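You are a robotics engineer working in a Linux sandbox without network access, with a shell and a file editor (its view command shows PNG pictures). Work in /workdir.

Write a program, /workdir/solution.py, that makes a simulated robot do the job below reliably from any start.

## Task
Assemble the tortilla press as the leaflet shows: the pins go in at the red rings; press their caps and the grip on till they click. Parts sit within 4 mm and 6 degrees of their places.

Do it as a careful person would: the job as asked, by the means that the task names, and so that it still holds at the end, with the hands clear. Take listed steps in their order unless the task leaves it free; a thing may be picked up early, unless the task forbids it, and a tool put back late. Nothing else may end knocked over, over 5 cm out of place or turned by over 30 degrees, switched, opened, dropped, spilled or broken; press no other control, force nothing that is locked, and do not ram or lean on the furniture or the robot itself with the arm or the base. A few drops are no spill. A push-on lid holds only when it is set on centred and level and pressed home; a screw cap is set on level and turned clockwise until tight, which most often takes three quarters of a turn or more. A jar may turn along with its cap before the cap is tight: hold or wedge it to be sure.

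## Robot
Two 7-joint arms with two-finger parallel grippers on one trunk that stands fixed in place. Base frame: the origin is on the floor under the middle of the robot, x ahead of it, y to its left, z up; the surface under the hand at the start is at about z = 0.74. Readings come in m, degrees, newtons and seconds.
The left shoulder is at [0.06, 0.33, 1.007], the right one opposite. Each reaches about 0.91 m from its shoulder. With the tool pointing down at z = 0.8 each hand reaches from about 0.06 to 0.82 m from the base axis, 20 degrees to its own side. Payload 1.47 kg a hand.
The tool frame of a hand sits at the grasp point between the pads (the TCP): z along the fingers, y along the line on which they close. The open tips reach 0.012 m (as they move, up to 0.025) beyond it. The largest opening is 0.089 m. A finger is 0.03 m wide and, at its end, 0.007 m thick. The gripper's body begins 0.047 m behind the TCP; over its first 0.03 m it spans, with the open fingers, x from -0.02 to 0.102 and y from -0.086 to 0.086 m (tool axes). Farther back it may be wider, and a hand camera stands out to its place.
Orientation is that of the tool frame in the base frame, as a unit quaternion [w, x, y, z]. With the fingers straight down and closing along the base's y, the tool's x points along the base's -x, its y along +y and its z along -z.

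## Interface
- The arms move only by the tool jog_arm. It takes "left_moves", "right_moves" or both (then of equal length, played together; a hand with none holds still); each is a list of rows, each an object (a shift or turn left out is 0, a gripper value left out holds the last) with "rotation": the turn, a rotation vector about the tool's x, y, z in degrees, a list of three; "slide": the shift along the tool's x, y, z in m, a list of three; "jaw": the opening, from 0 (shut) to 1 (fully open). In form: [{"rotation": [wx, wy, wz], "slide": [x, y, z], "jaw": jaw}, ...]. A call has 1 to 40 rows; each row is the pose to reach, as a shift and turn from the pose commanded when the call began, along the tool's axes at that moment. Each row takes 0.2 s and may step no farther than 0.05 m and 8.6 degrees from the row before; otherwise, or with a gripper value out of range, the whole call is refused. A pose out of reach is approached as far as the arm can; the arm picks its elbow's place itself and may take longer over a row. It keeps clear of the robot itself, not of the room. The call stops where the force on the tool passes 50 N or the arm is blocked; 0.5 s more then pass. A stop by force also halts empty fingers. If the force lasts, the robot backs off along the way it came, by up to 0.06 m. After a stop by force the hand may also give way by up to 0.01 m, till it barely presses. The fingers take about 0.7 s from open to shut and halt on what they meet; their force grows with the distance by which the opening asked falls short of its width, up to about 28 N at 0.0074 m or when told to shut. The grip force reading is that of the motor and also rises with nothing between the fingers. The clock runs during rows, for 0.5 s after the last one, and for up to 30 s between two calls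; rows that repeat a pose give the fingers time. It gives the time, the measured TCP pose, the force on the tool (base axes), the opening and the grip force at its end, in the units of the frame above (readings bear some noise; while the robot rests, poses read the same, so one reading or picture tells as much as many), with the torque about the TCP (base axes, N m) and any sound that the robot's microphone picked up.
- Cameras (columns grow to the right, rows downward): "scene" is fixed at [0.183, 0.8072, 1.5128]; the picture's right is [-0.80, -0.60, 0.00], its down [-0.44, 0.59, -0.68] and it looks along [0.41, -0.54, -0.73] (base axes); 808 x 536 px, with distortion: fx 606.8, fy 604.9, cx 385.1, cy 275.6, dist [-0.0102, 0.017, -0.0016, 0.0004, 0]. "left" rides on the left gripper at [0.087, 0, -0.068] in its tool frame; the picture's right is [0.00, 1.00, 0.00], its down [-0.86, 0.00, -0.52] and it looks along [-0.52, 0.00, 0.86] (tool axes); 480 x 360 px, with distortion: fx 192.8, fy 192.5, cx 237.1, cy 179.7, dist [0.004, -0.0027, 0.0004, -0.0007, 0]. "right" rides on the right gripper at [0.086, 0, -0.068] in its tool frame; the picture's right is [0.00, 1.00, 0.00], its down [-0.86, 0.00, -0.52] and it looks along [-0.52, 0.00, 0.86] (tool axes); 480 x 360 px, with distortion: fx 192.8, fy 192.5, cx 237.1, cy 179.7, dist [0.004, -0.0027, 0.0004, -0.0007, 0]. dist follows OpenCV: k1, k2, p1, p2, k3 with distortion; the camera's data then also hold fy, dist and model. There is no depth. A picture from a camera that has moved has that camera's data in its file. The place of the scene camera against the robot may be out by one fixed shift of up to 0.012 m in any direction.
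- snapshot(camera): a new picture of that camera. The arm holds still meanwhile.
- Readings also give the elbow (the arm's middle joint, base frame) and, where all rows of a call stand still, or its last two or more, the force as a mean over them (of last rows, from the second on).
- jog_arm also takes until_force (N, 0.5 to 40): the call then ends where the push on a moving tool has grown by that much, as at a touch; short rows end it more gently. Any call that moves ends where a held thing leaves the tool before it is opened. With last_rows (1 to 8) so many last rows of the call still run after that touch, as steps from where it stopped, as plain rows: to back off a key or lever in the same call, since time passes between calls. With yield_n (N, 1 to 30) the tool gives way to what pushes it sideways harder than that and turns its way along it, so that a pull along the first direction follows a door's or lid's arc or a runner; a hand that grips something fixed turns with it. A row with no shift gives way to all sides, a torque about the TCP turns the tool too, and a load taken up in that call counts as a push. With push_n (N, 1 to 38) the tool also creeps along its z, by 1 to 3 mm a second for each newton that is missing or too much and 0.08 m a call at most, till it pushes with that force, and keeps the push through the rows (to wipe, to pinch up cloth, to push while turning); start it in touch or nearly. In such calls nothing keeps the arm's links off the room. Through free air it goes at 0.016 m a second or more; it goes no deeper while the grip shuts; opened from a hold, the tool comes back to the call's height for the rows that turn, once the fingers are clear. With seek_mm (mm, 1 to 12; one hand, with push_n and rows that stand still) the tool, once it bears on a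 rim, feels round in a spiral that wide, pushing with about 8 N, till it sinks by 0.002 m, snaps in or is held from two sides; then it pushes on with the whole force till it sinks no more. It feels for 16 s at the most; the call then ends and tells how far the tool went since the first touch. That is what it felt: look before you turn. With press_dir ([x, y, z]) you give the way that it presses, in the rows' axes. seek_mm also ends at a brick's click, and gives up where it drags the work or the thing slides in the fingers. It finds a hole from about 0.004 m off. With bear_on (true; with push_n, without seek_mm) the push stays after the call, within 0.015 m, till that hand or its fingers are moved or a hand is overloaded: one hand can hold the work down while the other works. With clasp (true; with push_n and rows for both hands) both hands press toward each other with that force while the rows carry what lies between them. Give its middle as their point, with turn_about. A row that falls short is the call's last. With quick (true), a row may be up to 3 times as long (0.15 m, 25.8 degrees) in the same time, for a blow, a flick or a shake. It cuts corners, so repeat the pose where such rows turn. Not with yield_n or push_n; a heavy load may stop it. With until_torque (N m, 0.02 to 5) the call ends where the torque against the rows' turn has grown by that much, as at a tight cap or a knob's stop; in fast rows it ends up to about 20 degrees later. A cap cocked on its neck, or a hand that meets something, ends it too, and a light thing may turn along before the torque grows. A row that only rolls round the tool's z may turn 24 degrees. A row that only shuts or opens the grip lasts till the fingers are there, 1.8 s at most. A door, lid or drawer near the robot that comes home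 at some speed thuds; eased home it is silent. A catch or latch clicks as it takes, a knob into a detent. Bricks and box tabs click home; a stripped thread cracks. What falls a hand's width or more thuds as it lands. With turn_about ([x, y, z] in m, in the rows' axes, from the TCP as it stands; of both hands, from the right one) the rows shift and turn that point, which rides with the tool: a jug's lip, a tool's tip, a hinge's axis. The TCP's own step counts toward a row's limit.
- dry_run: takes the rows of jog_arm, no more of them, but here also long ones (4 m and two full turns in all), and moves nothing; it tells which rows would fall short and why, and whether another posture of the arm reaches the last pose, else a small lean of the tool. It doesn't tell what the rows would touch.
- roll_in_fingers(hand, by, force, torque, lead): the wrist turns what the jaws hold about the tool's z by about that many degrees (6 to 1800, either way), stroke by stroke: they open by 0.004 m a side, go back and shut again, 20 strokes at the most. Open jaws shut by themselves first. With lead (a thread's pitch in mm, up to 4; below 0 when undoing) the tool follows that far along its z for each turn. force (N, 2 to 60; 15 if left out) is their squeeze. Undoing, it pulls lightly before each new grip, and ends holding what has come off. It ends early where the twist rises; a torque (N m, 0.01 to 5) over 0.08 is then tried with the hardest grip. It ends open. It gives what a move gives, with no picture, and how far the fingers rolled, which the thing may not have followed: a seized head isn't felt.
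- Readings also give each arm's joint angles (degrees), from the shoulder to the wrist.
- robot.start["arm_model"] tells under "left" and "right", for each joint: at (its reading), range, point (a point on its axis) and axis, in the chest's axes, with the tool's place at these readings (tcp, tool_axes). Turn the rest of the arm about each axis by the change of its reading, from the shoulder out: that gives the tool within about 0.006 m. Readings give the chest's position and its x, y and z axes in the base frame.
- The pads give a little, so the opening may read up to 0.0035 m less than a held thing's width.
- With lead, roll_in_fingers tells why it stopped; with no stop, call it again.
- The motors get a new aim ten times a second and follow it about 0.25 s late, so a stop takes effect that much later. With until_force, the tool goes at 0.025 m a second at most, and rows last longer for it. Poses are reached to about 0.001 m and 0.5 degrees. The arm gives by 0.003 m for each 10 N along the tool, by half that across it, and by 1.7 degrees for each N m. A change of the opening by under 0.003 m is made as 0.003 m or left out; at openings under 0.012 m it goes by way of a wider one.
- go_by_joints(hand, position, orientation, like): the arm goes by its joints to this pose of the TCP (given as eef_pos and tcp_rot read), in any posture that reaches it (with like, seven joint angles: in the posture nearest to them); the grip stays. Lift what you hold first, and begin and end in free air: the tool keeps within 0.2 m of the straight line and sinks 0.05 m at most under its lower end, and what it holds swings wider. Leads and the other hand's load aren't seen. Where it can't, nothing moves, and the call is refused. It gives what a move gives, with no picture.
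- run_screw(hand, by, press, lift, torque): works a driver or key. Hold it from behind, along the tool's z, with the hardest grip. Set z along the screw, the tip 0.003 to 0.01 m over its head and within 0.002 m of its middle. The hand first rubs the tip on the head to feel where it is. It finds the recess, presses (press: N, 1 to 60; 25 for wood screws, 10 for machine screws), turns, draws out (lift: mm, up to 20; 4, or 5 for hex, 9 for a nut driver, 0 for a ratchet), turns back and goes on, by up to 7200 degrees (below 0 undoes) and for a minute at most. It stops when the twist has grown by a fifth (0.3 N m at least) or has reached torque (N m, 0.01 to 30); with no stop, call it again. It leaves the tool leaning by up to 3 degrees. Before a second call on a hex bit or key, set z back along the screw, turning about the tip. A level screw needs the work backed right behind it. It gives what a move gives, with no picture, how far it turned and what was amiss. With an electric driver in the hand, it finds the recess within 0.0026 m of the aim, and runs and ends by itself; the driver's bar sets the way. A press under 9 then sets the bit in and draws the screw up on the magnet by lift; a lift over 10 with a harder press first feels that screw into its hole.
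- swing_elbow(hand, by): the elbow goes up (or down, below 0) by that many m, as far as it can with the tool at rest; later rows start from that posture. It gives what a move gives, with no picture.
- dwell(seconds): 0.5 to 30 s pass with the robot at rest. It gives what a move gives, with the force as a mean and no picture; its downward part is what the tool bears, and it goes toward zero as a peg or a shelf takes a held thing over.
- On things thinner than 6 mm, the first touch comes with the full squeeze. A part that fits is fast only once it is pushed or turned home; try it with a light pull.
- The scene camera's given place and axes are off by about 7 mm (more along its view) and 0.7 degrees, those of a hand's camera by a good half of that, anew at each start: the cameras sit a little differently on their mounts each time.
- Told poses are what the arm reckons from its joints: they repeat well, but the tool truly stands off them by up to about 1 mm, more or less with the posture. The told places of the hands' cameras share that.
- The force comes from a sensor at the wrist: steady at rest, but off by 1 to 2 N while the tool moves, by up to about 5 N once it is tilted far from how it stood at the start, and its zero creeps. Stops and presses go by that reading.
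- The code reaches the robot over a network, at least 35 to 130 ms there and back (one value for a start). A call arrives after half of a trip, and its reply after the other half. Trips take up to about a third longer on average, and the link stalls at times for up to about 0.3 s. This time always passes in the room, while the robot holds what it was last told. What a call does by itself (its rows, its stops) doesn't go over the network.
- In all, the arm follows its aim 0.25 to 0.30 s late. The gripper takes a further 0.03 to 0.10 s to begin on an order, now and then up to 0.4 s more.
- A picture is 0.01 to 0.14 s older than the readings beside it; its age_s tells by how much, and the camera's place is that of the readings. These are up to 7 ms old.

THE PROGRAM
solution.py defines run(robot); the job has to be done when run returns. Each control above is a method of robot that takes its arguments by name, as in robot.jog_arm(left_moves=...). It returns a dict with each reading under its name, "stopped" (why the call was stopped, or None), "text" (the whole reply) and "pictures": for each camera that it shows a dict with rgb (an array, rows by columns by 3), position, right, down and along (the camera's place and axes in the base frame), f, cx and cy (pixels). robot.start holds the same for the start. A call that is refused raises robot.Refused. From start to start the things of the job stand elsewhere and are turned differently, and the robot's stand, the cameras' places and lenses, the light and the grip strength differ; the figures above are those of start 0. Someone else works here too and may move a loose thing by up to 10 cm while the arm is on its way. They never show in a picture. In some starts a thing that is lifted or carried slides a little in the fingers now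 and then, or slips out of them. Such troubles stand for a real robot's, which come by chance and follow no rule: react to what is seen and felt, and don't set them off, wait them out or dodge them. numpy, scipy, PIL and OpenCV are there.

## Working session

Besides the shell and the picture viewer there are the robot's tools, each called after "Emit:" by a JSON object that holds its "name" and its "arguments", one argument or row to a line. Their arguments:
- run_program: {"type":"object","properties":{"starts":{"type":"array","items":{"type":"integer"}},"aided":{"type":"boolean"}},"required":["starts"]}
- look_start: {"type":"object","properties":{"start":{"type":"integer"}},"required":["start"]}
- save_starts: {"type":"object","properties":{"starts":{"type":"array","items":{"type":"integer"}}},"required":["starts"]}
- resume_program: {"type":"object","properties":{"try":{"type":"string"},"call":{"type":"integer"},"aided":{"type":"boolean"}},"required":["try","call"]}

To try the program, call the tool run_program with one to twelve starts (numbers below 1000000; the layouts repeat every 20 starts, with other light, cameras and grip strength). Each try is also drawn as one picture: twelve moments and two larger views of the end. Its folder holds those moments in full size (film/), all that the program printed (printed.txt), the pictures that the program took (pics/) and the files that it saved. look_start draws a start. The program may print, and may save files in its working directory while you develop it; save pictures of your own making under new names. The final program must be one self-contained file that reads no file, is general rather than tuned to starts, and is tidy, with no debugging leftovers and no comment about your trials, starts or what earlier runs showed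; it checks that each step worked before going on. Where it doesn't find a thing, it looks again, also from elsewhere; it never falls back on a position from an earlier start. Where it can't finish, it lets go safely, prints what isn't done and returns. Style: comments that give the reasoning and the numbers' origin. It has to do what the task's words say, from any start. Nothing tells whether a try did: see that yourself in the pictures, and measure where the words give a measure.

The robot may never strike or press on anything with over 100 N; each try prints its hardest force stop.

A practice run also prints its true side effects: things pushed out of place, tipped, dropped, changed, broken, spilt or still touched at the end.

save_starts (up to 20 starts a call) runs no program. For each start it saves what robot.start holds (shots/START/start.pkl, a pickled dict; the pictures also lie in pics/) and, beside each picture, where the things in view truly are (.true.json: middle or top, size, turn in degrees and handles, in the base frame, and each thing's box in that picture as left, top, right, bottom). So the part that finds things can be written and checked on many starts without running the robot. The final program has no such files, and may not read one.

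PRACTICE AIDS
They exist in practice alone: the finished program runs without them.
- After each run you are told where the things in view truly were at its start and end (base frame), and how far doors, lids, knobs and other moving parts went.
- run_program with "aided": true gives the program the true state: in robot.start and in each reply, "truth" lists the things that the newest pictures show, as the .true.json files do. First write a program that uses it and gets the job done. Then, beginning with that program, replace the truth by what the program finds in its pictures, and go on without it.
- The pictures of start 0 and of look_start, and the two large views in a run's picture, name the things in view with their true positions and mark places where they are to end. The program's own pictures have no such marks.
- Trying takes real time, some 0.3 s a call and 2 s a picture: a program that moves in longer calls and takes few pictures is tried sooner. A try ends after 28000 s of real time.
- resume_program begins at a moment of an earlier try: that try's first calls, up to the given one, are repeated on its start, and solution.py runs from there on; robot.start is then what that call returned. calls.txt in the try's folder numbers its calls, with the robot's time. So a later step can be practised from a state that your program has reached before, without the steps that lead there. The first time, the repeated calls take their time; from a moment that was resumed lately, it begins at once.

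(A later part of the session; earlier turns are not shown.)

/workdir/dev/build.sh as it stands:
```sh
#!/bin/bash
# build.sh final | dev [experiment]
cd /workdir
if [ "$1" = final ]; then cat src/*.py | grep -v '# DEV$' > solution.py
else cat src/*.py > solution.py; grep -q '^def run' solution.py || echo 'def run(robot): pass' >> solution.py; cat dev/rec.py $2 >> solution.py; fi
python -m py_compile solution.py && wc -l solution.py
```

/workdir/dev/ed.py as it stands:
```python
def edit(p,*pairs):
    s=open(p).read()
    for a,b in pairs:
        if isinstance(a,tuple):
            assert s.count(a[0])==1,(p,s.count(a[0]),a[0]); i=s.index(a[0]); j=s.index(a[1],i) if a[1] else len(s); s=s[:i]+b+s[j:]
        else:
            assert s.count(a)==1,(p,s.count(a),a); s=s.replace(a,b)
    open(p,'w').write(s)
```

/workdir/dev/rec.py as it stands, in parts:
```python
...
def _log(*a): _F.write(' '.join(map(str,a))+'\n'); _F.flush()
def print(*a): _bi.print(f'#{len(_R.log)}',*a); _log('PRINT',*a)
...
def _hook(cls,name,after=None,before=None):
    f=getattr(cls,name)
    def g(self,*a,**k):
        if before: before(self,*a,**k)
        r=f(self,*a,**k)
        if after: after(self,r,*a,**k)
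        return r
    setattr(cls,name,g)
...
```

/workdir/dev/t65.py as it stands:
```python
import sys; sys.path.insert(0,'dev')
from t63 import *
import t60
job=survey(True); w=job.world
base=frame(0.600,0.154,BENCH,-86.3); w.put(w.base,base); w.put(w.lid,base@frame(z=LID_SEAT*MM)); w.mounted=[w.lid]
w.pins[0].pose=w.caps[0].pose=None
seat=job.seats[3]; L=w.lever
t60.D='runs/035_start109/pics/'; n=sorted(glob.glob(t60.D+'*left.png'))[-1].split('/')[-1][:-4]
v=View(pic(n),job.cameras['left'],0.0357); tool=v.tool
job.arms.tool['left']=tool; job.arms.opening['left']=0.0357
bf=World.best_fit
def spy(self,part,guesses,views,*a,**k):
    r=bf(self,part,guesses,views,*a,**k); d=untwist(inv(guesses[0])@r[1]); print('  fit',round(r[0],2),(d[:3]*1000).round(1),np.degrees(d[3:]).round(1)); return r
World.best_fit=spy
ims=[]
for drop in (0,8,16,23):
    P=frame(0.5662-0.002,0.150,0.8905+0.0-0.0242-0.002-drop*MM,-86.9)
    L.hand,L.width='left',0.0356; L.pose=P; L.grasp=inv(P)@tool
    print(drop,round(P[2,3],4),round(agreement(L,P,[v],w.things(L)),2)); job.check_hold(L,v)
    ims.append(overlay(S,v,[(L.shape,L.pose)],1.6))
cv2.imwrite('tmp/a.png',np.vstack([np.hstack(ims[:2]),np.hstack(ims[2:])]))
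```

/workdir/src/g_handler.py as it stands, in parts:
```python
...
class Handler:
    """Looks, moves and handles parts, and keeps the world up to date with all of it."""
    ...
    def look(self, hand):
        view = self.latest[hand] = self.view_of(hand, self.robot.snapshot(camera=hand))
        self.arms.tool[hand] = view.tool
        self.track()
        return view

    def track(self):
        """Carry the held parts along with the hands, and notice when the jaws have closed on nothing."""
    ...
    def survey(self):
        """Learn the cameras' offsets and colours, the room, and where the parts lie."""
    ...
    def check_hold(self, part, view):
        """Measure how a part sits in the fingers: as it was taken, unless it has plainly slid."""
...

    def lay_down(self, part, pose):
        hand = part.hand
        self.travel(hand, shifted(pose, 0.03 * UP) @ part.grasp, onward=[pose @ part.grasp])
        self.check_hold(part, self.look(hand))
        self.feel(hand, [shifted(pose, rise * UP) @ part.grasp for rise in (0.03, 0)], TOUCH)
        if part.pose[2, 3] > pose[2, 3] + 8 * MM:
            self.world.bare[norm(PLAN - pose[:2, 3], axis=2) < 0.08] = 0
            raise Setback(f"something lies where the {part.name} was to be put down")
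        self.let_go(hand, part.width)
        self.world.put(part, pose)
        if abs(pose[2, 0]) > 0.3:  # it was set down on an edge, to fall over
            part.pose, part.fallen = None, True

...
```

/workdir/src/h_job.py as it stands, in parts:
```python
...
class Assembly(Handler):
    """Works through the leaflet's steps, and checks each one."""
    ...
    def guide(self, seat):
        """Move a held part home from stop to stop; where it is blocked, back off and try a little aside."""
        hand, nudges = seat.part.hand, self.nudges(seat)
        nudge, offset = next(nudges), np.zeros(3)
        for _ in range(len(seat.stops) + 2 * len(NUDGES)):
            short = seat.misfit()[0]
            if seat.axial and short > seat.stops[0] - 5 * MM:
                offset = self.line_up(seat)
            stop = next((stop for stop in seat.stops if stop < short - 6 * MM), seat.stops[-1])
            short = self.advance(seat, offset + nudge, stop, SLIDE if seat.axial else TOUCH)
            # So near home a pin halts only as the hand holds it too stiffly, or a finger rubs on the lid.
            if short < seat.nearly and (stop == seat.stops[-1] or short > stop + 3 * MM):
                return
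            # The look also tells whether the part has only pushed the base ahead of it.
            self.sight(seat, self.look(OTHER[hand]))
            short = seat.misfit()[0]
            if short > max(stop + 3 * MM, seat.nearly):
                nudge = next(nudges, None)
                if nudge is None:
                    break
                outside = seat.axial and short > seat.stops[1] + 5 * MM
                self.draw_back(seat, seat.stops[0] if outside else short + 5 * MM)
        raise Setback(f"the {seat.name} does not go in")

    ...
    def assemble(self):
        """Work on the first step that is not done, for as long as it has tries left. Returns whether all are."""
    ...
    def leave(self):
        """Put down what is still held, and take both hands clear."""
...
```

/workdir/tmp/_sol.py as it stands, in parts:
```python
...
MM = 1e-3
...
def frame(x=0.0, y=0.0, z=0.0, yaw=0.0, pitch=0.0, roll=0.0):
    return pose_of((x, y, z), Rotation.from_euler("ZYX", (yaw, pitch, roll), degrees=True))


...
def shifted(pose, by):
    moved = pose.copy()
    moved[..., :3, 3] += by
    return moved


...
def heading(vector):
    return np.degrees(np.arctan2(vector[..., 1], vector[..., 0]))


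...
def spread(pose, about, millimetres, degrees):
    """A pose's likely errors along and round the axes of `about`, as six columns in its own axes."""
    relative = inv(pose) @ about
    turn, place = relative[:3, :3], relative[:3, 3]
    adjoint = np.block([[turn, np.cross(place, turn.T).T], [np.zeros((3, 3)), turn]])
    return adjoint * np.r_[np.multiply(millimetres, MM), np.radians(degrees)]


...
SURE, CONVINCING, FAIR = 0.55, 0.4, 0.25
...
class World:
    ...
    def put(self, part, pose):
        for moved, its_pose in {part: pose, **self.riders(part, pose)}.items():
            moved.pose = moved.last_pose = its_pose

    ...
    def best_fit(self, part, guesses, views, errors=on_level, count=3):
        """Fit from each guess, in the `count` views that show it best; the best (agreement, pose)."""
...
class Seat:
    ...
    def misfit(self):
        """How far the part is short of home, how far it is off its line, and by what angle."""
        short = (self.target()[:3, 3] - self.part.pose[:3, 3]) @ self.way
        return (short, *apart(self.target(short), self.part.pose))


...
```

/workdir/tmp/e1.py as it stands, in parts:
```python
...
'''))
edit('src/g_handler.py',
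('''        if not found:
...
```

View /workdir/tmp/a.png

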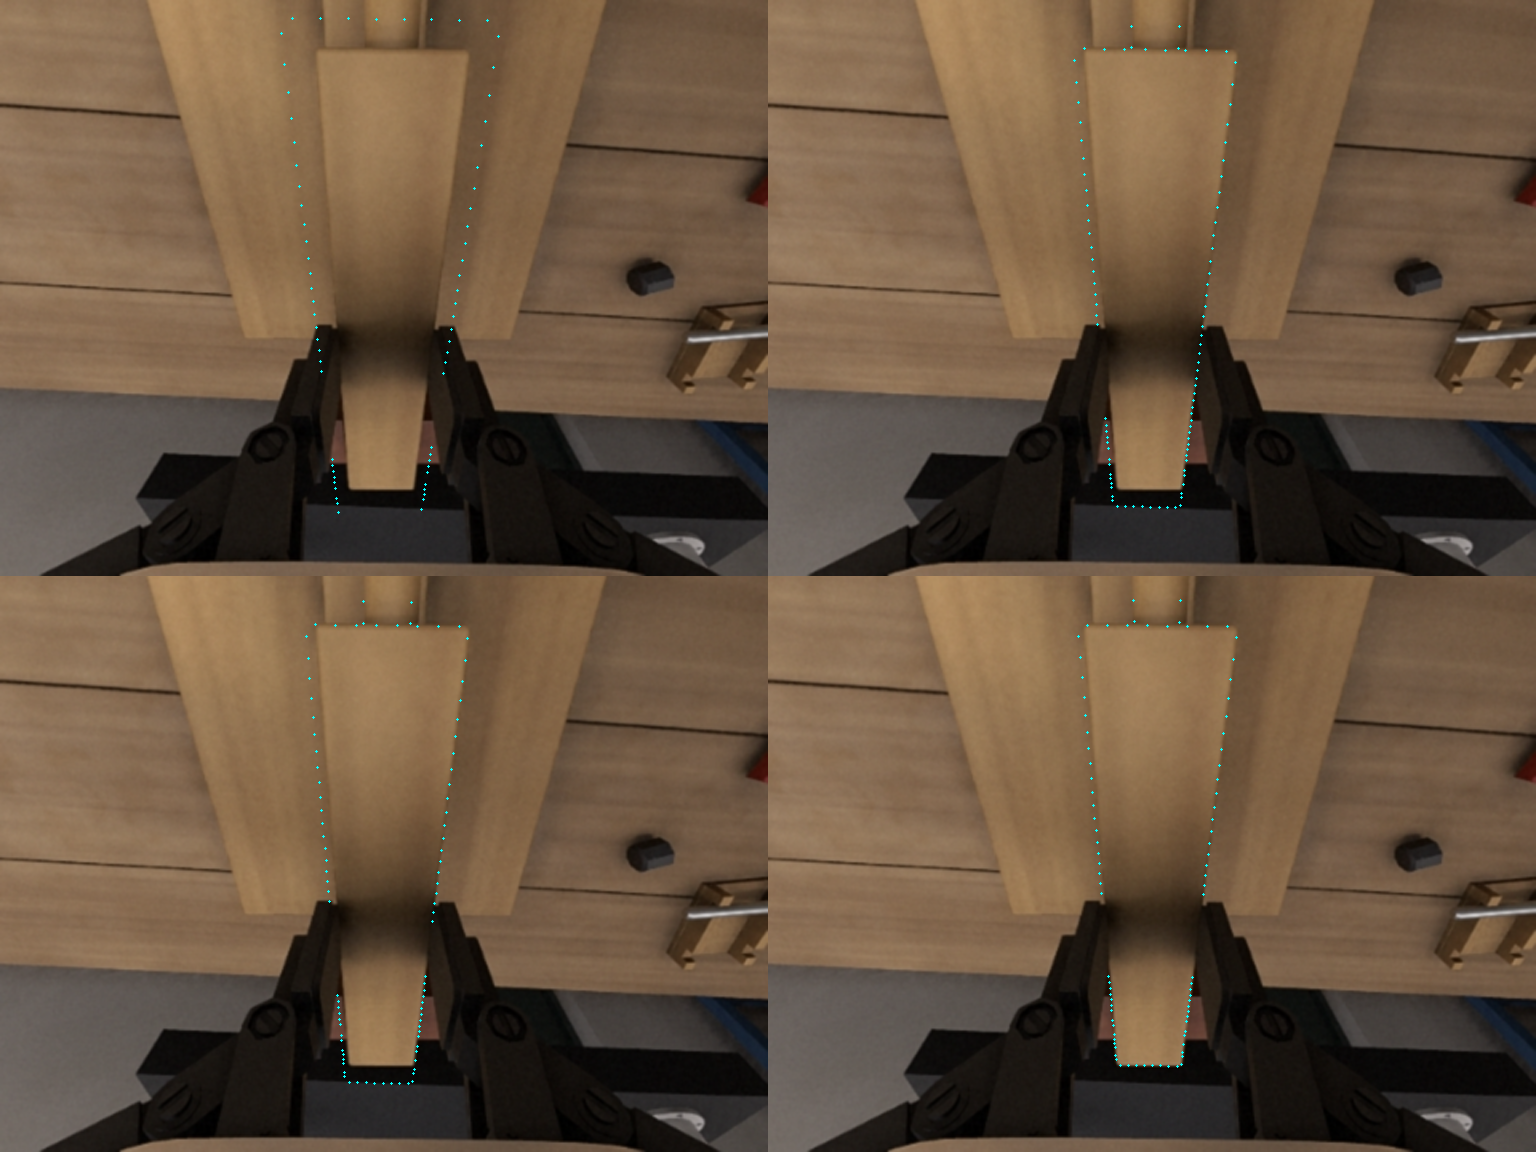

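```bash
cd /workdir && python - <<'E'
import sys; sys.path.insert(0,'dev')
from ed import edit
edit('src/g_handler.py',
("""    def lay_down(self, part, pose):
""","""    def check_sag(self, part):
        \"\"\"From the side, a part that has slid far down the pads may look as if it had not; its own hand can tell.\"\"\"
        view, tool = self.look(part.hand), self.arms.tool[part.hand]
        errors = spread(part.pose, tool @ frame(z=0.015), (4, 1.5, 4), (1, 6, 0.5))
        fits = [self.world.best_fit(part, [shifted(part.pose, sag * MM * tool[:3, 2])], [view], lambda _: errors)
                for sag in range(0, 30, 6)]  # the pads overlap the lid or the lever by 26 mm at the most
        fit, pose = max(fits, key=lambda result: result[0])
        if fit > max(CONVINCING, fits[0][0] + 0.15):
            part.pose, part.grasp = pose, inv(pose) @ tool

    def lay_down(self, part, pose):
"""))
edit('src/h_job.py',
("""            short = seat.misfit()[0]
            if short > max(stop + 3 * MM, seat.nearly):
                nudge""","""            expected = max(stop + 3 * MM, seat.nearly)
            if not seat.axial and seat.misfit()[0] > expected:
                self.check_sag(seat.part)
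            short = seat.misfit()[0]
            if short > expected:
                nudge"""))
edit('dev/t65.py',("; job.check_hold(L,v)","; job.look=lambda h:v; job.check_sag(L); print('   ->',L.pose[:3,3].round(4))"),("for drop in (0,8,16,23)","for drop in (0,3,5,23)"))
E
awk 'length>120' src/*.py; python dev/t65.py | tail -28
cat > dev/x_sag.py <<'E'

# experiment: a hidden shallow grasp on lid and lever; the base's way round hidden from the ring test
_pick0=Handler.pick; _done=set()
def _pick(self,part,hand,grasp,width):
    if part.name in('lid','lever') and part.name not in _done and self.planner.__dict__.get('_final'):
        by=frame(z=-(0.016 if part.name=='lid' else 0.019))
        _pick0(self,part,hand,grasp@by,width); _done.add(part.name)
        part.grasp=part.grasp@inv(by); self.track(); _log('  SHALLOW',part.name)
    else: _pick0(self,part,hand,grasp,width)
Handler.pick=_pick
_hook(Planner,'first_leg',lambda self,r,*a:self.__dict__.update(_final=r[1]))
_hook(Handler,'check_sag',lambda self,r,p:_log('   SAG',p.name,(p.grasp[:3,3]*1000).round(1).tolist()),lambda self,p:_log('   sag?',(p.grasp[:3,3]*1000).round(1).tolist()))
def _experiment(robot):
    job=Assembly(robot); job.survey(); w=job.world
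    print('rings',w.base.front_known,round(heading(w.base.pose[:,0])))
    w.put(w.base,w.base.pose@frame(yaw=180)); w.base.front_known=False
    job.seats=job.seats[:4]
    if _ONLY_BIG: job.seats=[job.seats[0],job.seats[3]]
    print(job.assemble(),round(heading(w.base.pose[:,0]))); job.leave()
_ONLY_BIG=True
E
dev/build.sh dev dev/x_sag.py
```

```text
0 0.8643 0.01
  fit 0.06 [-2.2 -0.9 -4.7] [-3.7 -0.3  0. ]
  fit 0.13 [-2.5 -0.4 -2.7] [-1.2 -0.3 -0.3]
  fit 0.32 [-1.2 -0.3 -1.9] [ 1.3 -0.7  0.3]
  fit 0.35 [ 1.8 -0.5 -3.3] [-3.7 -0.4  0.4]
  fit 0.45 [ 0.8 -0.6 -1.2] [-0.4  0.5 -0.1]
   -> [0.5637 0.1491 0.8391]
3 0.8613 0.02
  fit 0.15 [-2.6  0.1 -5.6] [-1.1 -0.2 -0.2]
  fit 0.25 [-1.   0.5 -5.6] [ 0.6 -0.8  0.1]
  fit 0.35 [ 0.5 -0.5 -6. ] [-3.4 -0.5 -0.6]
  fit 0.72 [ 0.9 -0.9 -4.3] [-0.3  0.4 -0.1]
  fit 0.72 [ 0.9 -0.9  1.7] [-0.4  0.4 -0.1]
   -> [0.5634 0.1491 0.839 ]
5 0.8593 0.01
  fit 0.13 [-2.6 -0.3 -3.4] [-0.9 -0.3 -0.2]
  fit 0.32 [-1.2 -0.2 -2.9] [ 1.3 -0.7  0.3]
  fit 0.36 [ 1.8 -1.5 -4.5] [-3.6 -0.6  0.4]
  fit 0.75 [ 0.9 -1.  -2.3] [-0.3  0.3 -0.1]
  fit 0.75 [ 0.9 -1.   3.7] [-0.3  0.3 -0.1]
   -> [0.5633 0.149  0.839 ]
23 0.8413 0.09
  fit 0.75 [ 0.9 -0.9 -2.3] [-0.3  0.2 -0.1]
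  fit 0.75 [ 0.9 -0.9  3.7] [-0.3  0.2 -0.1]
  fit 0.52 [ 0.3 -1.1  5.6] [-3.2  0.1  0.4]
  fit 0.33 [-0.8  0.3  4.4] [-0.7 -0.2  0. ]
  fit 0.31 [-1.6  1.6  5.2] [ 2.1 -0.2 -0.4]
   -> [0.5642 0.15   0.8413]
2546 solution.py
```

Emit:
{"name": "run_program", "arguments": {
  "starts": [108,109,114,113,101,115]
}}

```text
start 108: the program ran to its end; ended at 73 s after 28 calls; force stops 0; side effects: none; picture: runs/037_start108/film.png
truly, at the start (base frame, m): press base middle [0.519, 0.132, 0.796], turned -178.0 degrees; press lid middle [0.538, 0.407, 0.763], turned -179.0 degrees; press lever middle [0.612, -0.051, 0.754], turned -94.0 degrees; hinge pin middle [0.422, -0.184, 0.76], turned -104.0 degrees; hinge pin middle [0.474, -0.197, 0.76], turned -104.0 degrees; lever grip middle [0.682, -0.136, 0.752], turned -107.0 degrees; end cap middle [0.596, -0.159, 0.751], turned 34.0 degrees; end cap middle [0.544, -0.206, 0.751], turned -21.0 degrees; pin rest middle [0.449, -0.185, 0.75], turned -104.0 degrees
truly, at the end (base frame, m): press base middle [0.519, 0.132, 0.796], turned -178.0 degrees; press lid middle [0.538, 0.407, 0.763], turned -179.0 degrees; press lever middle [0.612, -0.051, 0.754], turned -94.0 degrees; hinge pin middle [0.422, -0.184, 0.76], turned -104.0 degrees; hinge pin middle [0.474, -0.197, 0.76], turned -104.0 degrees; lever grip middle [0.682, -0.136, 0.752], turned -107.0 degrees; end cap middle [0.596, -0.159, 0.751], turned 34.0 degrees; end cap middle [0.544, -0.206, 0.751], turned -21.0 degrees; drip pan middle [0.575, 0.605, 0.752], turned 0.0 degrees; tortilla press leaflet middle [0.808, 0.29, 0.873], turned -100.0 degrees; pin rest middle [0.449, -0.185, 0.75], turned -104.0 degrees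; crank handle middle [0.675, 0.701, 0.752], turned 148.0 degrees
#25 rings True -178
#28 Traceback (most recent call last):
  File "solution.py", line 2517, in run
    try: (_experiment if '_experiment' in globals() else _run)(_R)
         ~~~~~~~~~~~~~~~~~~~~~~~~~~~~~~~~~~~~~~~~~~~~~~~~~~~~~^^^^
  File "solution.py", line 2545, in _experiment
    print(job.assemble(),round(heading(w.base.pose[:,0]))); job.leave()
          ~~~~~~~~~~~~^^
  File "solution.py", line 2377, in assemble
    self.attempt(seat)
    ~~~~~~~~~~~~^^^^^^
  File "solution.py", line 2484, in g
    r=f(self,*a,**k)
  File "solution.py", line 2358, in attempt
    self.station_base(seat)
    ~~~~~~~~~~~~~~~~~^^^^^^
  File "solution.py", line 2101, in station_base
    plan = self.planner.better_station(remaining, 1.6 if seat.tries < 3 else 0.8)
  File "solution.py", line 1622, in better_station
    if max(efforts) < bearable:
       ~~~^^^^^^^^^
ValueError: max() iterable argument is empty

#28 calls 28 real 124 cpu 23

start 109: the program ran to its end; ended at 76 s after 31 calls; force stops 0; side effects: none; picture: runs/037_start109/film.png
truly, at the start (base frame, m): press base middle [0.599, 0.154, 0.796], turned -87.0 degrees; press lid middle [0.548, 0.435, 0.763], turned 154.0 degrees; press lever middle [0.528, 0.001, 0.754], turned -92.0 degrees; hinge pin middle [0.459, -0.168, 0.76], turned -80.0 degrees; hinge pin middle [0.512, -0.158, 0.76], turned -80.0 degrees; lever grip middle [0.642, -0.11, 0.752], turned -99.0 degrees; end cap middle [0.548, -0.054, 0.751], turned 33.0 degrees; end cap middle [0.657, -0.18, 0.751], turned 40.0 degrees; pin rest middle [0.485, -0.158, 0.75], turned -80.0 degrees
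truly, at the end (base frame, m): press base middle [0.599, 0.154, 0.796], turned -87.0 degrees; press lid middle [0.548, 0.435, 0.763], turned 154.0 degrees; press lever middle [0.528, 0.001, 0.754], turned -92.0 degrees; hinge pin middle [0.459, -0.168, 0.76], turned -80.0 degrees; hinge pin middle [0.512, -0.158, 0.76], turned -80.0 degrees; lever grip middle [0.642, -0.11, 0.752], turned -99.0 degrees; end cap middle [0.548, -0.054, 0.751], turned 33.0 degrees; tortilla press leaflet middle [0.868, 0.366, 0.873], turned -89.0 degrees; pin rest middle [0.485, -0.158, 0.75], turned -80.0 degrees
#24 rings True -87
#31 Traceback (most recent call last):
  File "solution.py", line 2517, in run
    try: (_experiment if '_experiment' in globals() else _run)(_R)
         ~~~~~~~~~~~~~~~~~~~~~~~~~~~~~~~~~~~~~~~~~~~~~~~~~~~~~^^^^
  File "solution.py", line 2545, in _experiment
    print(job.assemble(),round(heading(w.base.pose[:,0]))); job.leave()
          ~~~~~~~~~~~~^^
  File "solution.py", line 2377, in assemble
    self.attempt(seat)
    ~~~~~~~~~~~~^^^^^^
  File "solution.py", line 2484, in g
    r=f(self,*a,**k)
  File "solution.py", line 2358, in attempt
    self.station_base(seat)
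    ~~~~~~~~~~~~~~~~~^^^^^^
  File "solution.py", line 2101, in station_base
    plan = self.planner.better_station(remaining, 1.6 if seat.tries < 3 else 0.8)
  File "solution.py", line 1622, in better_station
    if max(efforts) < bearable:
       ~~~^^^^^^^^^
ValueError: max() iterable argument is empty

#31 calls 31 real 123 cpu 17

start 114: the program ran to its end; ended at 74 s after 32 calls; force stops 0; side effects: none; picture: runs/037_start114/film.png
truly, at the start (base frame, m): press base middle [0.616, 0.18, 0.796], turned 84.0 degrees; press lid middle [0.596, 0.444, 0.763], turned -94.0 degrees; press lever middle [0.727, 0.01, 0.754], turned -86.0 degrees; hinge pin middle [0.494, -0.093, 0.76], turned -95.0 degrees; hinge pin middle [0.548, -0.097, 0.76], turned -95.0 degrees; lever grip middle [0.702, -0.069, 0.752], turned -105.0 degrees; end cap middle [0.624, -0.061, 0.751], turned 19.0 degrees; end cap middle [0.633, -0.2, 0.751], turned 19.0 degrees; pin rest middle [0.521, -0.09, 0.75], turned -95.0 degrees
truly, at the end (base frame, m): press base middle [0.616, 0.18, 0.796], turned 84.0 degrees; press lid middle [0.596, 0.444, 0.763], turned -94.0 degrees; press lever middle [0.727, 0.01, 0.754], turned -86.0 degrees; hinge pin middle [0.494, -0.093, 0.76], turned -95.0 degrees; hinge pin middle [0.548, -0.097, 0.76], turned -95.0 degrees; lever grip middle [0.702, -0.069, 0.752], turned -105.0 degrees; end cap middle [0.624, -0.061, 0.751], turned 19.0 degrees; end cap middle [0.633, -0.2, 0.751], turned 19.0 degrees; tortilla press leaflet middle [0.921, 0.407, 0.873], turned -85.0 degrees; pin rest middle [0.521, -0.09, 0.75], turned -95.0 degrees; drip pan middle [0.625, 0.655, 0.752], turned 0.0 degrees
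#25 rings True 84
#32 Traceback (most recent call last):
  File "solution.py", line 2517, in run
    try: (_experiment if '_experiment' in globals() else _run)(_R)
         ~~~~~~~~~~~~~~~~~~~~~~~~~~~~~~~~~~~~~~~~~~~~~~~~~~~~~^^^^
  File "solution.py", line 2545, in _experiment
    print(job.assemble(),round(heading(w.base.pose[:,0]))); job.leave()
          ~~~~~~~~~~~~^^
  File "solution.py", line 2377, in assemble
    self.attempt(seat)
    ~~~~~~~~~~~~^^^^^^
  File "solution.py", line 2484, in g
    r=f(self,*a,**k)
  File "solution.py", line 2358, in attempt
    self.station_base(seat)
    ~~~~~~~~~~~~~~~~~^^^^^^
  File "solution.py", line 2101, in station_base
    plan = self.planner.better_station(remaining, 1.6 if seat.tries < 3 else 0.8)
  File "solution.py", line 1622, in better_station
    if max(efforts) < bearable:
       ~~~^^^^^^^^^
ValueError: max() iterable argument is empty

#32 calls 32 real 102 cpu 15

start 113: the program ran to its end; ended at 74 s after 31 calls; force stops 0; side effects: none; picture: runs/037_start113/film.png
truly, at the start (base frame, m): press base middle [0.63, 0.173, 0.796], turned -105.0 degrees; press lid middle [0.559, 0.465, 0.763], turned 38.0 degrees; press lever middle [0.675, -0.009, 0.754], turned -85.0 degrees; hinge pin middle [0.475, -0.101, 0.76], turned -103.0 degrees; hinge pin middle [0.528, -0.113, 0.76], turned -103.0 degrees; lever grip middle [0.694, -0.083, 0.752], turned -118.0 degrees; end cap middle [0.634, -0.14, 0.751], turned -18.0 degrees; end cap middle [0.597, -0.074, 0.751], turned 14.0 degrees; pin rest middle [0.503, -0.102, 0.75], turned -103.0 degrees
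truly, at the end (base frame, m): press base middle [0.63, 0.173, 0.796], turned -105.0 degrees; press lid middle [0.559, 0.465, 0.763], turned 38.0 degrees; press lever middle [0.675, -0.009, 0.754], turned -85.0 degrees; hinge pin middle [0.475, -0.101, 0.76], turned -103.0 degrees; hinge pin middle [0.528, -0.113, 0.76], turned -103.0 degrees; lever grip middle [0.694, -0.083, 0.752], turned -118.0 degrees; end cap middle [0.634, -0.14, 0.751], turned -18.0 degrees; end cap middle [0.597, -0.074, 0.751], turned 14.0 degrees; tortilla press leaflet middle [0.916, 0.402, 0.873], turned -88.0 degrees; pin rest middle [0.503, -0.102, 0.75], turned -103.0 degrees
#24 rings True -105
#31 Traceback (most recent call last):
  File "solution.py", line 2517, in run
    try: (_experiment if '_experiment' in globals() else _run)(_R)
         ~~~~~~~~~~~~~~~~~~~~~~~~~~~~~~~~~~~~~~~~~~~~~~~~~~~~~^^^^
  File "solution.py", line 2545, in _experiment
    print(job.assemble(),round(heading(w.base.pose[:,0]))); job.leave()
          ~~~~~~~~~~~~^^
  File "solution.py", line 2377, in assemble
    self.attempt(seat)
    ~~~~~~~~~~~~^^^^^^
  File "solution.py", line 2484, in g
    r=f(self,*a,**k)
  File "solution.py", line 2358, in attempt
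    self.station_base(seat)
    ~~~~~~~~~~~~~~~~~^^^^^^
  File "solution.py", line 2101, in station_base
    plan = self.planner.better_station(remaining, 1.6 if seat.tries < 3 else 0.8)
  File "solution.py", line 1622, in better_station
    if max(efforts) < bearable:
       ~~~^^^^^^^^^
ValueError: max() iterable argument is empty

#31 calls 31 real 100 cpu 14

start 101: the program ran to its end; ended at 76 s after 31 calls; force stops 0; side effects: none; picture: runs/037_start101/film.png
truly, at the start (base frame, m): press base middle [0.558, 0.111, 0.796], turned 83.0 degrees; press lid middle [0.643, 0.384, 0.763], turned -18.0 degrees; press lever middle [0.584, -0.052, 0.754], turned -89.0 degrees; hinge pin middle [0.467, -0.182, 0.76], turned -108.0 degrees; hinge pin middle [0.518, -0.199, 0.76], turned -108.0 degrees; lever grip middle [0.73, -0.128, 0.752], turned -93.0 degrees; end cap middle [0.657, -0.133, 0.751], turned 40.0 degrees; end cap middle [0.606, -0.226, 0.751], turned 29.0 degrees; pin rest middle [0.494, -0.186, 0.75], turned -108.0 degrees
truly, at the end (base frame, m): press base middle [0.558, 0.111, 0.796], turned 83.0 degrees; press lid middle [0.643, 0.384, 0.763], turned -18.0 degrees; press lever middle [0.584, -0.052, 0.754], turned -89.0 degrees; hinge pin middle [0.467, -0.182, 0.76], turned -108.0 degrees; hinge pin middle [0.518, -0.199, 0.76], turned -108.0 degrees; lever grip middle [0.73, -0.128, 0.752], turned -93.0 degrees; end cap middle [0.657, -0.133, 0.751], turned 40.0 degrees; end cap middle [0.606, -0.226, 0.751], turned 29.0 degrees; tortilla press leaflet middle [0.889, 0.315, 0.873], turned -90.0 degrees; pin rest middle [0.494, -0.186, 0.75], turned -108.0 degrees
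#24 rings True 83
#31 Traceback (most recent call last):
  File "solution.py", line 2517, in run
    try: (_experiment if '_experiment' in globals() else _run)(_R)
         ~~~~~~~~~~~~~~~~~~~~~~~~~~~~~~~~~~~~~~~~~~~~~~~~~~~~~^^^^
  File "solution.py", line 2545, in _experiment
    print(job.assemble(),round(heading(w.base.pose[:,0]))); job.leave()
          ~~~~~~~~~~~~^^
  File "solution.py", line 2377, in assemble
    self.attempt(seat)
    ~~~~~~~~~~~~^^^^^^
  File "solution.py", line 2484, in g
    r=f(self,*a,**k)
  File "solution.py", line 2358, in attempt
    self.station_base(seat)
    ~~~~~~~~~~~~~~~~~^^^^^^
  File "solution.py", line 2101, in station_base
    plan = self.planner.better_station(remaining, 1.6 if seat.tries < 3 else 0.8)
  File "solution.py", line 1622, in better_station
    if max(efforts) < bearable:
       ~~~^^^^^^^^^
ValueError: max() iterable argument is empty

#31 calls 31 real 122 cpu 16

start 115: the program ran to its end; ended at 76 s after 32 calls; force stops 0; side effects: none; picture: runs/037_start115/film.png
truly, at the start (base frame, m): press base middle [0.612, 0.175, 0.796], turned -77.0 degrees; press lid middle [0.595, 0.472, 0.763], turned 99.0 degrees; press lever middle [0.719, 0.009, 0.754], turned -94.0 degrees; hinge pin middle [0.462, -0.098, 0.76], turned -126.0 degrees; hinge pin middle [0.506, -0.13, 0.76], turned -126.0 degrees; lever grip middle [0.625, -0.093, 0.752], turned -65.0 degrees; end cap middle [0.602, -0.156, 0.751], turned 10.0 degrees; end cap middle [0.775, -0.143, 0.751], turned -19.0 degrees; pin rest middle [0.487, -0.11, 0.75], turned -126.0 degrees
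truly, at the end (base frame, m): press base middle [0.612, 0.175, 0.796], turned -77.0 degrees; press lid middle [0.595, 0.472, 0.763], turned 99.0 degrees; press lever middle [0.719, 0.009, 0.754], turned -94.0 degrees; hinge pin middle [0.462, -0.098, 0.76], turned -126.0 degrees; hinge pin middle [0.506, -0.13, 0.76], turned -126.0 degrees; lever grip middle [0.625, -0.093, 0.752], turned -65.0 degrees; end cap middle [0.602, -0.156, 0.751], turned 10.0 degrees; end cap middle [0.775, -0.143, 0.751], turned -19.0 degrees; tortilla press leaflet middle [0.894, 0.375, 0.873], turned -91.0 degrees; pin rest middle [0.487, -0.11, 0.75], turned -126.0 degrees
#25 rings True -77
#32 Traceback (most recent call last):
  File "solution.py", line 2517, in run
    try: (_experiment if '_experiment' in globals() else _run)(_R)
         ~~~~~~~~~~~~~~~~~~~~~~~~~~~~~~~~~~~~~~~~~~~~~~~~~~~~~^^^^
  File "solution.py", line 2545, in _experiment
    print(job.assemble(),round(heading(w.base.pose[:,0]))); job.leave()
          ~~~~~~~~~~~~^^
  File "solution.py", line 2377, in assemble
    self.attempt(seat)
    ~~~~~~~~~~~~^^^^^^
  File "solution.py", line 2484, in g
    r=f(self,*a,**k)
  File "solution.py", line 2358, in attempt
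    self.station_base(seat)
    ~~~~~~~~~~~~~~~~~^^^^^^
  File "solution.py", line 2101, in station_base
    plan = self.planner.better_station(remaining, 1.6 if seat.tries < 3 else 0.8)
  File "solution.py", line 1622, in better_station
    if max(efforts) < bearable:
       ~~~^^^^^^^^^
ValueError: max() iterable argument is empty

#32 calls 32 real 117 cpu 16
```

```bash
cd /workdir && for s in 108 109 114 113 101 115; do echo $s $(sed -n '/FIND_FRONT base/,$p' runs/037_start$s/log.txt | grep -E "fit|signs" | cut -c1-22 | tr -s ' ' | tr '\n' ' '); done; sed -i 's/    job.seats=job.seats\[:4\]/    job.station_base=lambda seat:None/' dev/x_sag.py; dev/build.sh dev dev/x_sag.py
```

```text
108 fit base 0.39 [0 fit base 0.48 [0 signs 0.48 -0.29
109 fit base 0.38 [0 fit base 0.55 [- signs 0.55 -0.61
114 fit base 0.45 [- fit base 0.55 [0 signs 0.55 -0.35
113 fit base 0.55 [0 fit base 0.69 [- signs 0.69 -0.58
101 fit base 0.39 [- fit base 0.54 [0 signs 0.54 -0.47
115 fit base 0.49 [1 fit base 0.63 [- signs 0.63 -0.5
2546 solution.py
```

Emit:
{"name": "run_program", "arguments": {
  "starts": [108,109,114,113]
}}

```text
start 108: the program ran to its end; ended at 193 s after 91 calls; force stops 0; side effects: none; picture: runs/038_start108/film.png
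truly, at the start (base frame, m): press base middle [0.519, 0.132, 0.796], turned -178.0 degrees; press lid middle [0.538, 0.407, 0.763], turned -179.0 degrees; press lever middle [0.612, -0.051, 0.754], turned -94.0 degrees; hinge pin middle [0.422, -0.184, 0.76], turned -104.0 degrees; hinge pin middle [0.474, -0.197, 0.76], turned -104.0 degrees; lever grip middle [0.682, -0.136, 0.752], turned -107.0 degrees; end cap middle [0.596, -0.159, 0.751], turned 34.0 degrees; end cap middle [0.544, -0.206, 0.751], turned -21.0 degrees; pin rest middle [0.449, -0.185, 0.75], turned -104.0 degrees
truly, at the end (base frame, m): press base middle [0.519, 0.132, 0.796], turned -178.0 degrees; press lid middle [0.522, 0.111, 0.793], turned -179.0 degrees; press lever middle [0.52, 0.156, 0.831], turned -178.0 degrees; hinge pin middle [0.422, -0.184, 0.76], turned -104.0 degrees; hinge pin middle [0.474, -0.197, 0.76], turned -104.0 degrees; lever grip middle [0.682, -0.136, 0.752], turned -107.0 degrees; end cap middle [0.596, -0.159, 0.751], turned 34.0 degrees; end cap middle [0.544, -0.206, 0.751], turned -21.0 degrees; brass wing nut middle [0.435, 0.685, 0.75], turned -90.0 degrees; drip pan middle [0.575, 0.605, 0.752], turned 0.0 degrees; lower bearing middle [0.435, 0.76, 0.753], turned -90.0 degrees; lower bearing middle [0.435, 0.83, 0.753], turned -90.0 degrees; crank handle middle [0.675, 0.701, 0.752], turned 148.0 degrees; pin rest middle [0.449, -0.185, 0.75], turned -104.0 degrees
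#24 rings True -178
#88 True -178
#91 calls 91 real 253 cpu 23

start 109: the program ran to its end; ended at 200 s after 101 calls; force stops 0; side effects: none; picture: runs/038_start109/film.png
truly, at the start (base frame, m): press base middle [0.599, 0.154, 0.796], turned -87.0 degrees; press lid middle [0.548, 0.435, 0.763], turned 154.0 degrees; press lever middle [0.528, 0.001, 0.754], turned -92.0 degrees; hinge pin middle [0.459, -0.168, 0.76], turned -80.0 degrees; hinge pin middle [0.512, -0.158, 0.76], turned -80.0 degrees; lever grip middle [0.642, -0.11, 0.752], turned -99.0 degrees; end cap middle [0.548, -0.054, 0.751], turned 33.0 degrees; end cap middle [0.657, -0.18, 0.751], turned 40.0 degrees; pin rest middle [0.485, -0.158, 0.75], turned -80.0 degrees
truly, at the end (base frame, m): press base middle [0.599, 0.154, 0.796], turned -87.0 degrees; press lid middle [0.619, 0.157, 0.793], turned -87.0 degrees; press lever middle [0.576, 0.153, 0.831], turned -87.0 degrees; hinge pin middle [0.459, -0.168, 0.76], turned -80.0 degrees; hinge pin middle [0.512, -0.158, 0.76], turned -80.0 degrees; lever grip middle [0.642, -0.11, 0.752], turned -99.0 degrees; end cap middle [0.548, -0.054, 0.751], turned 33.0 degrees; end cap middle [0.657, -0.18, 0.751], turned 40.0 degrees; drip pan middle [0.575, 0.655, 0.752], turned 0.0 degrees; crank handle middle [0.675, 0.751, 0.752], turned 148.0 degrees; pin rest middle [0.485, -0.158, 0.75], turned -80.0 degrees
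#24 rings True -87
#98 True -87
#101 calls 101 real 268 cpu 19

start 114: the program ran to its end; ended at 251 s after 116 calls; force stops 0; side effects: none; picture: runs/038_start114/film.png
truly, at the start (base frame, m): press base middle [0.616, 0.18, 0.796], turned 84.0 degrees; press lid middle [0.596, 0.444, 0.763], turned -94.0 degrees; press lever middle [0.727, 0.01, 0.754], turned -86.0 degrees; hinge pin middle [0.494, -0.093, 0.76], turned -95.0 degrees; hinge pin middle [0.548, -0.097, 0.76], turned -95.0 degrees; lever grip middle [0.702, -0.069, 0.752], turned -105.0 degrees; end cap middle [0.624, -0.061, 0.751], turned 19.0 degrees; end cap middle [0.633, -0.2, 0.751], turned 19.0 degrees; pin rest middle [0.521, -0.09, 0.75], turned -95.0 degrees
truly, at the end (base frame, m): press base middle [0.616, 0.18, 0.796], turned 84.0 degrees; press lid middle [0.595, 0.181, 0.793], turned 84.0 degrees; press lever middle [0.641, 0.178, 0.831], turned 84.0 degrees; hinge pin middle [0.494, -0.093, 0.76], turned -95.0 degrees; hinge pin middle [0.548, -0.097, 0.76], turned -95.0 degrees; lever grip middle [0.702, -0.069, 0.752], turned -105.0 degrees; end cap middle [0.624, -0.061, 0.751], turned 19.0 degrees; drip pan middle [0.625, 0.655, 0.752], turned 0.0 degrees; pressure knob middle [0.61, 0.745, 0.779], turned -90.0 degrees; parts board middle [0.61, 0.805, 0.758], turned -90.0 degrees
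#24 rings True 84
#113 True 84
#116 calls 116 real 345 cpu 18

start 113: the program ran to its end; ended at 195 s after 94 calls; force stops 0; side effects: none; picture: runs/038_start113/film.png
truly, at the start (base frame, m): press base middle [0.63, 0.173, 0.796], turned -105.0 degrees; press lid middle [0.559, 0.465, 0.763], turned 38.0 degrees; press lever middle [0.675, -0.009, 0.754], turned -85.0 degrees; hinge pin middle [0.475, -0.101, 0.76], turned -103.0 degrees; hinge pin middle [0.528, -0.113, 0.76], turned -103.0 degrees; lever grip middle [0.694, -0.083, 0.752], turned -118.0 degrees; end cap middle [0.634, -0.14, 0.751], turned -18.0 degrees; end cap middle [0.597, -0.074, 0.751], turned 14.0 degrees; pin rest middle [0.503, -0.102, 0.75], turned -103.0 degrees
truly, at the end (base frame, m): press base middle [0.63, 0.173, 0.796], turned -105.0 degrees; press lid middle [0.649, 0.168, 0.793], turned -105.0 degrees; press lever middle [0.606, 0.18, 0.831], turned -104.0 degrees; hinge pin middle [0.475, -0.101, 0.76], turned -103.0 degrees; hinge pin middle [0.528, -0.113, 0.76], turned -103.0 degrees; lever grip middle [0.694, -0.083, 0.752], turned -118.0 degrees; end cap middle [0.634, -0.14, 0.751], turned -18.0 degrees; end cap middle [0.597, -0.074, 0.751], turned 14.0 degrees; brass wing nut middle [0.485, 0.735, 0.75], turned -90.0 degrees; brass wing nut middle [0.545, 0.735, 0.75], turned -90.0 degrees; drip pan middle [0.625, 0.655, 0.752], turned 0.0 degrees; pressure knob middle [0.61, 0.745, 0.779], turned -90.0 degrees; lower bearing middle [0.485, 0.81, 0.753], turned -90.0 degrees; upper bearing middle [0.547, 0.81, 0.775], turned -90.0 degrees; parts board middle [0.61, 0.805, 0.758], turned -90.0 degrees; coil spring middle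 [0.61, 0.815, 0.761], turned -90.0 degrees
#25 rings True -105
#91 True -105
#94 calls 94 real 249 cpu 16
```

```bash
cd /workdir && dev/build.sh final && wc -l solution.py && head -60 solution.py && diff solution.py bak/solution_final_034.py | head -200
```

```text
2452 solution.py
2452 solution.py
"""Assemble a tortilla press with two arms.

The leaflet's order is: lid on the base, pin through the short posts, its cap, lever between the
tall posts, pin through them, its cap, grip on the lever's peg. Pins enter at the red rings.

Every part has a model made of convex solids. It is found by its colour and outline, then measured
by fitting the model's edges to the pictures of the hand cameras. Grasps are not fixed: they are
chosen from many, by reach and clearance, both where the part lies and where it is to go. Each step
ends with a look at its result, and is repeated from the state that this look shows if it failed.

Poses are 4 x 4 matrices in metres, angles are degrees, and model dimensions are millimetres.
"""
import contextlib
import copy
import itertools
from functools import cached_property, lru_cache

import cv2
import numpy as np
from numpy.linalg import inv, norm
from scipy.spatial import ConvexHull
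from scipy.spatial.transform import Rotation

MM = 1e-3
BENCH = 0.74  # height of the work surface, from the task
UP = np.array([0.0, 0.0, 1.0])
SIDE = {"left": 1, "right": -1}
OTHER = {"left": "right", "right": "left"}


class Setback(Exception):
    """An action did not go as planned; the step can be tried again after a new look."""


# ---------------------------------------------------------------------------------------- geometry

def unit(v):
    return v / np.maximum(norm(v, axis=-1, keepdims=True), 1e-12)


def ramp(value, zero, one):
    """0 at `zero`, 1 at `one`, linear between them and constant outside."""
    return np.clip((value - zero) / (one - zero), 0, 1)


def wrap(angle):
    return (angle + 180) % 360 - 180


def pose_of(place, rotation):
    pose = np.tile(np.eye(4), (*np.shape(place)[:-1], 1, 1))
    pose[..., :3, :3], pose[..., :3, 3] = rotation.as_matrix(), place
    return pose


def frame(x=0.0, y=0.0, z=0.0, yaw=0.0, pitch=0.0, roll=0.0):
    return pose_of((x, y, z), Rotation.from_euler("ZYX", (yaw, pitch, roll), degrees=True))


def twist(step):
294d293
< RING_POINTS = np.vstack([rod([(POST_OUTER + 0.5, 22)], 12, at=(0, *bore)) for bore in (LID_BORE, LEVER_BORE)])
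1026,1028c1025
<         if found is not None and part is self.base:
<             self.put(part, self.right_way_round(found, views))
<         elif found is not None:
---
>         if found is not None:
1033,1046d1029
<     def right_way_round(self, pose, views):
<         """The base's edges fit nearly as well when it is turned round, so go by its last heading, or by its rings."""
<         base, turned = self.base, pose @ frame(yaw=180)
<         if base.front_known:
<             return pose if pose[:3, 0] @ base.pose[:3, 0] > 0 else turned
< 
<         def red_points(guess):
<             rings, others = carry(guess, RING_POINTS), self.things(base) + [(base.shape, guess)]
<             return sum(view.likeness("red", view.pixels(rings)[None])[0] @ view.shows(rings, others) for view in views)
< 
<         lead = red_points(pose) - red_points(turned)
<         base.front_known = abs(lead) > 3  # on the plain side of the posts, hardly one point ever looks red
<         return turned if lead < -3 else pose
< 
1962,1971d1944
<     def check_sag(self, part):
<         """From the side, a part that has slid far down the pads may look as if it had not; its own hand can tell."""
<         view, tool = self.look(part.hand), self.arms.tool[part.hand]
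<         errors = spread(part.pose, tool @ frame(z=0.015), (4, 1.5, 4), (1, 6, 0.5))
<         fits = [self.world.best_fit(part, [shifted(part.pose, sag * MM * tool[:3, 2])], [view], lambda _: errors)
<                 for sag in range(0, 30, 6)]  # the pads overlap the lid or the lever by 26 mm at the most
<         fit, pose = max(fits, key=lambda result: result[0])
<         if fit > max(CONVINCING, fits[0][0] + 0.15):
<             part.pose, part.grasp = pose, inv(pose) @ tool
< 
2174,2176d2146
<             expected = max(stop + 3 * MM, seat.nearly)
<             if not seat.axial and seat.misfit()[0] > expected:
<                 self.check_sag(seat.part)
2178c2148
<             if short > expected:
---
>             if short > max(stop + 3 * MM, seat.nearly):
2354,2355d2323
<         if not world.base.front_known:
<             self.find_front(world.base)
```

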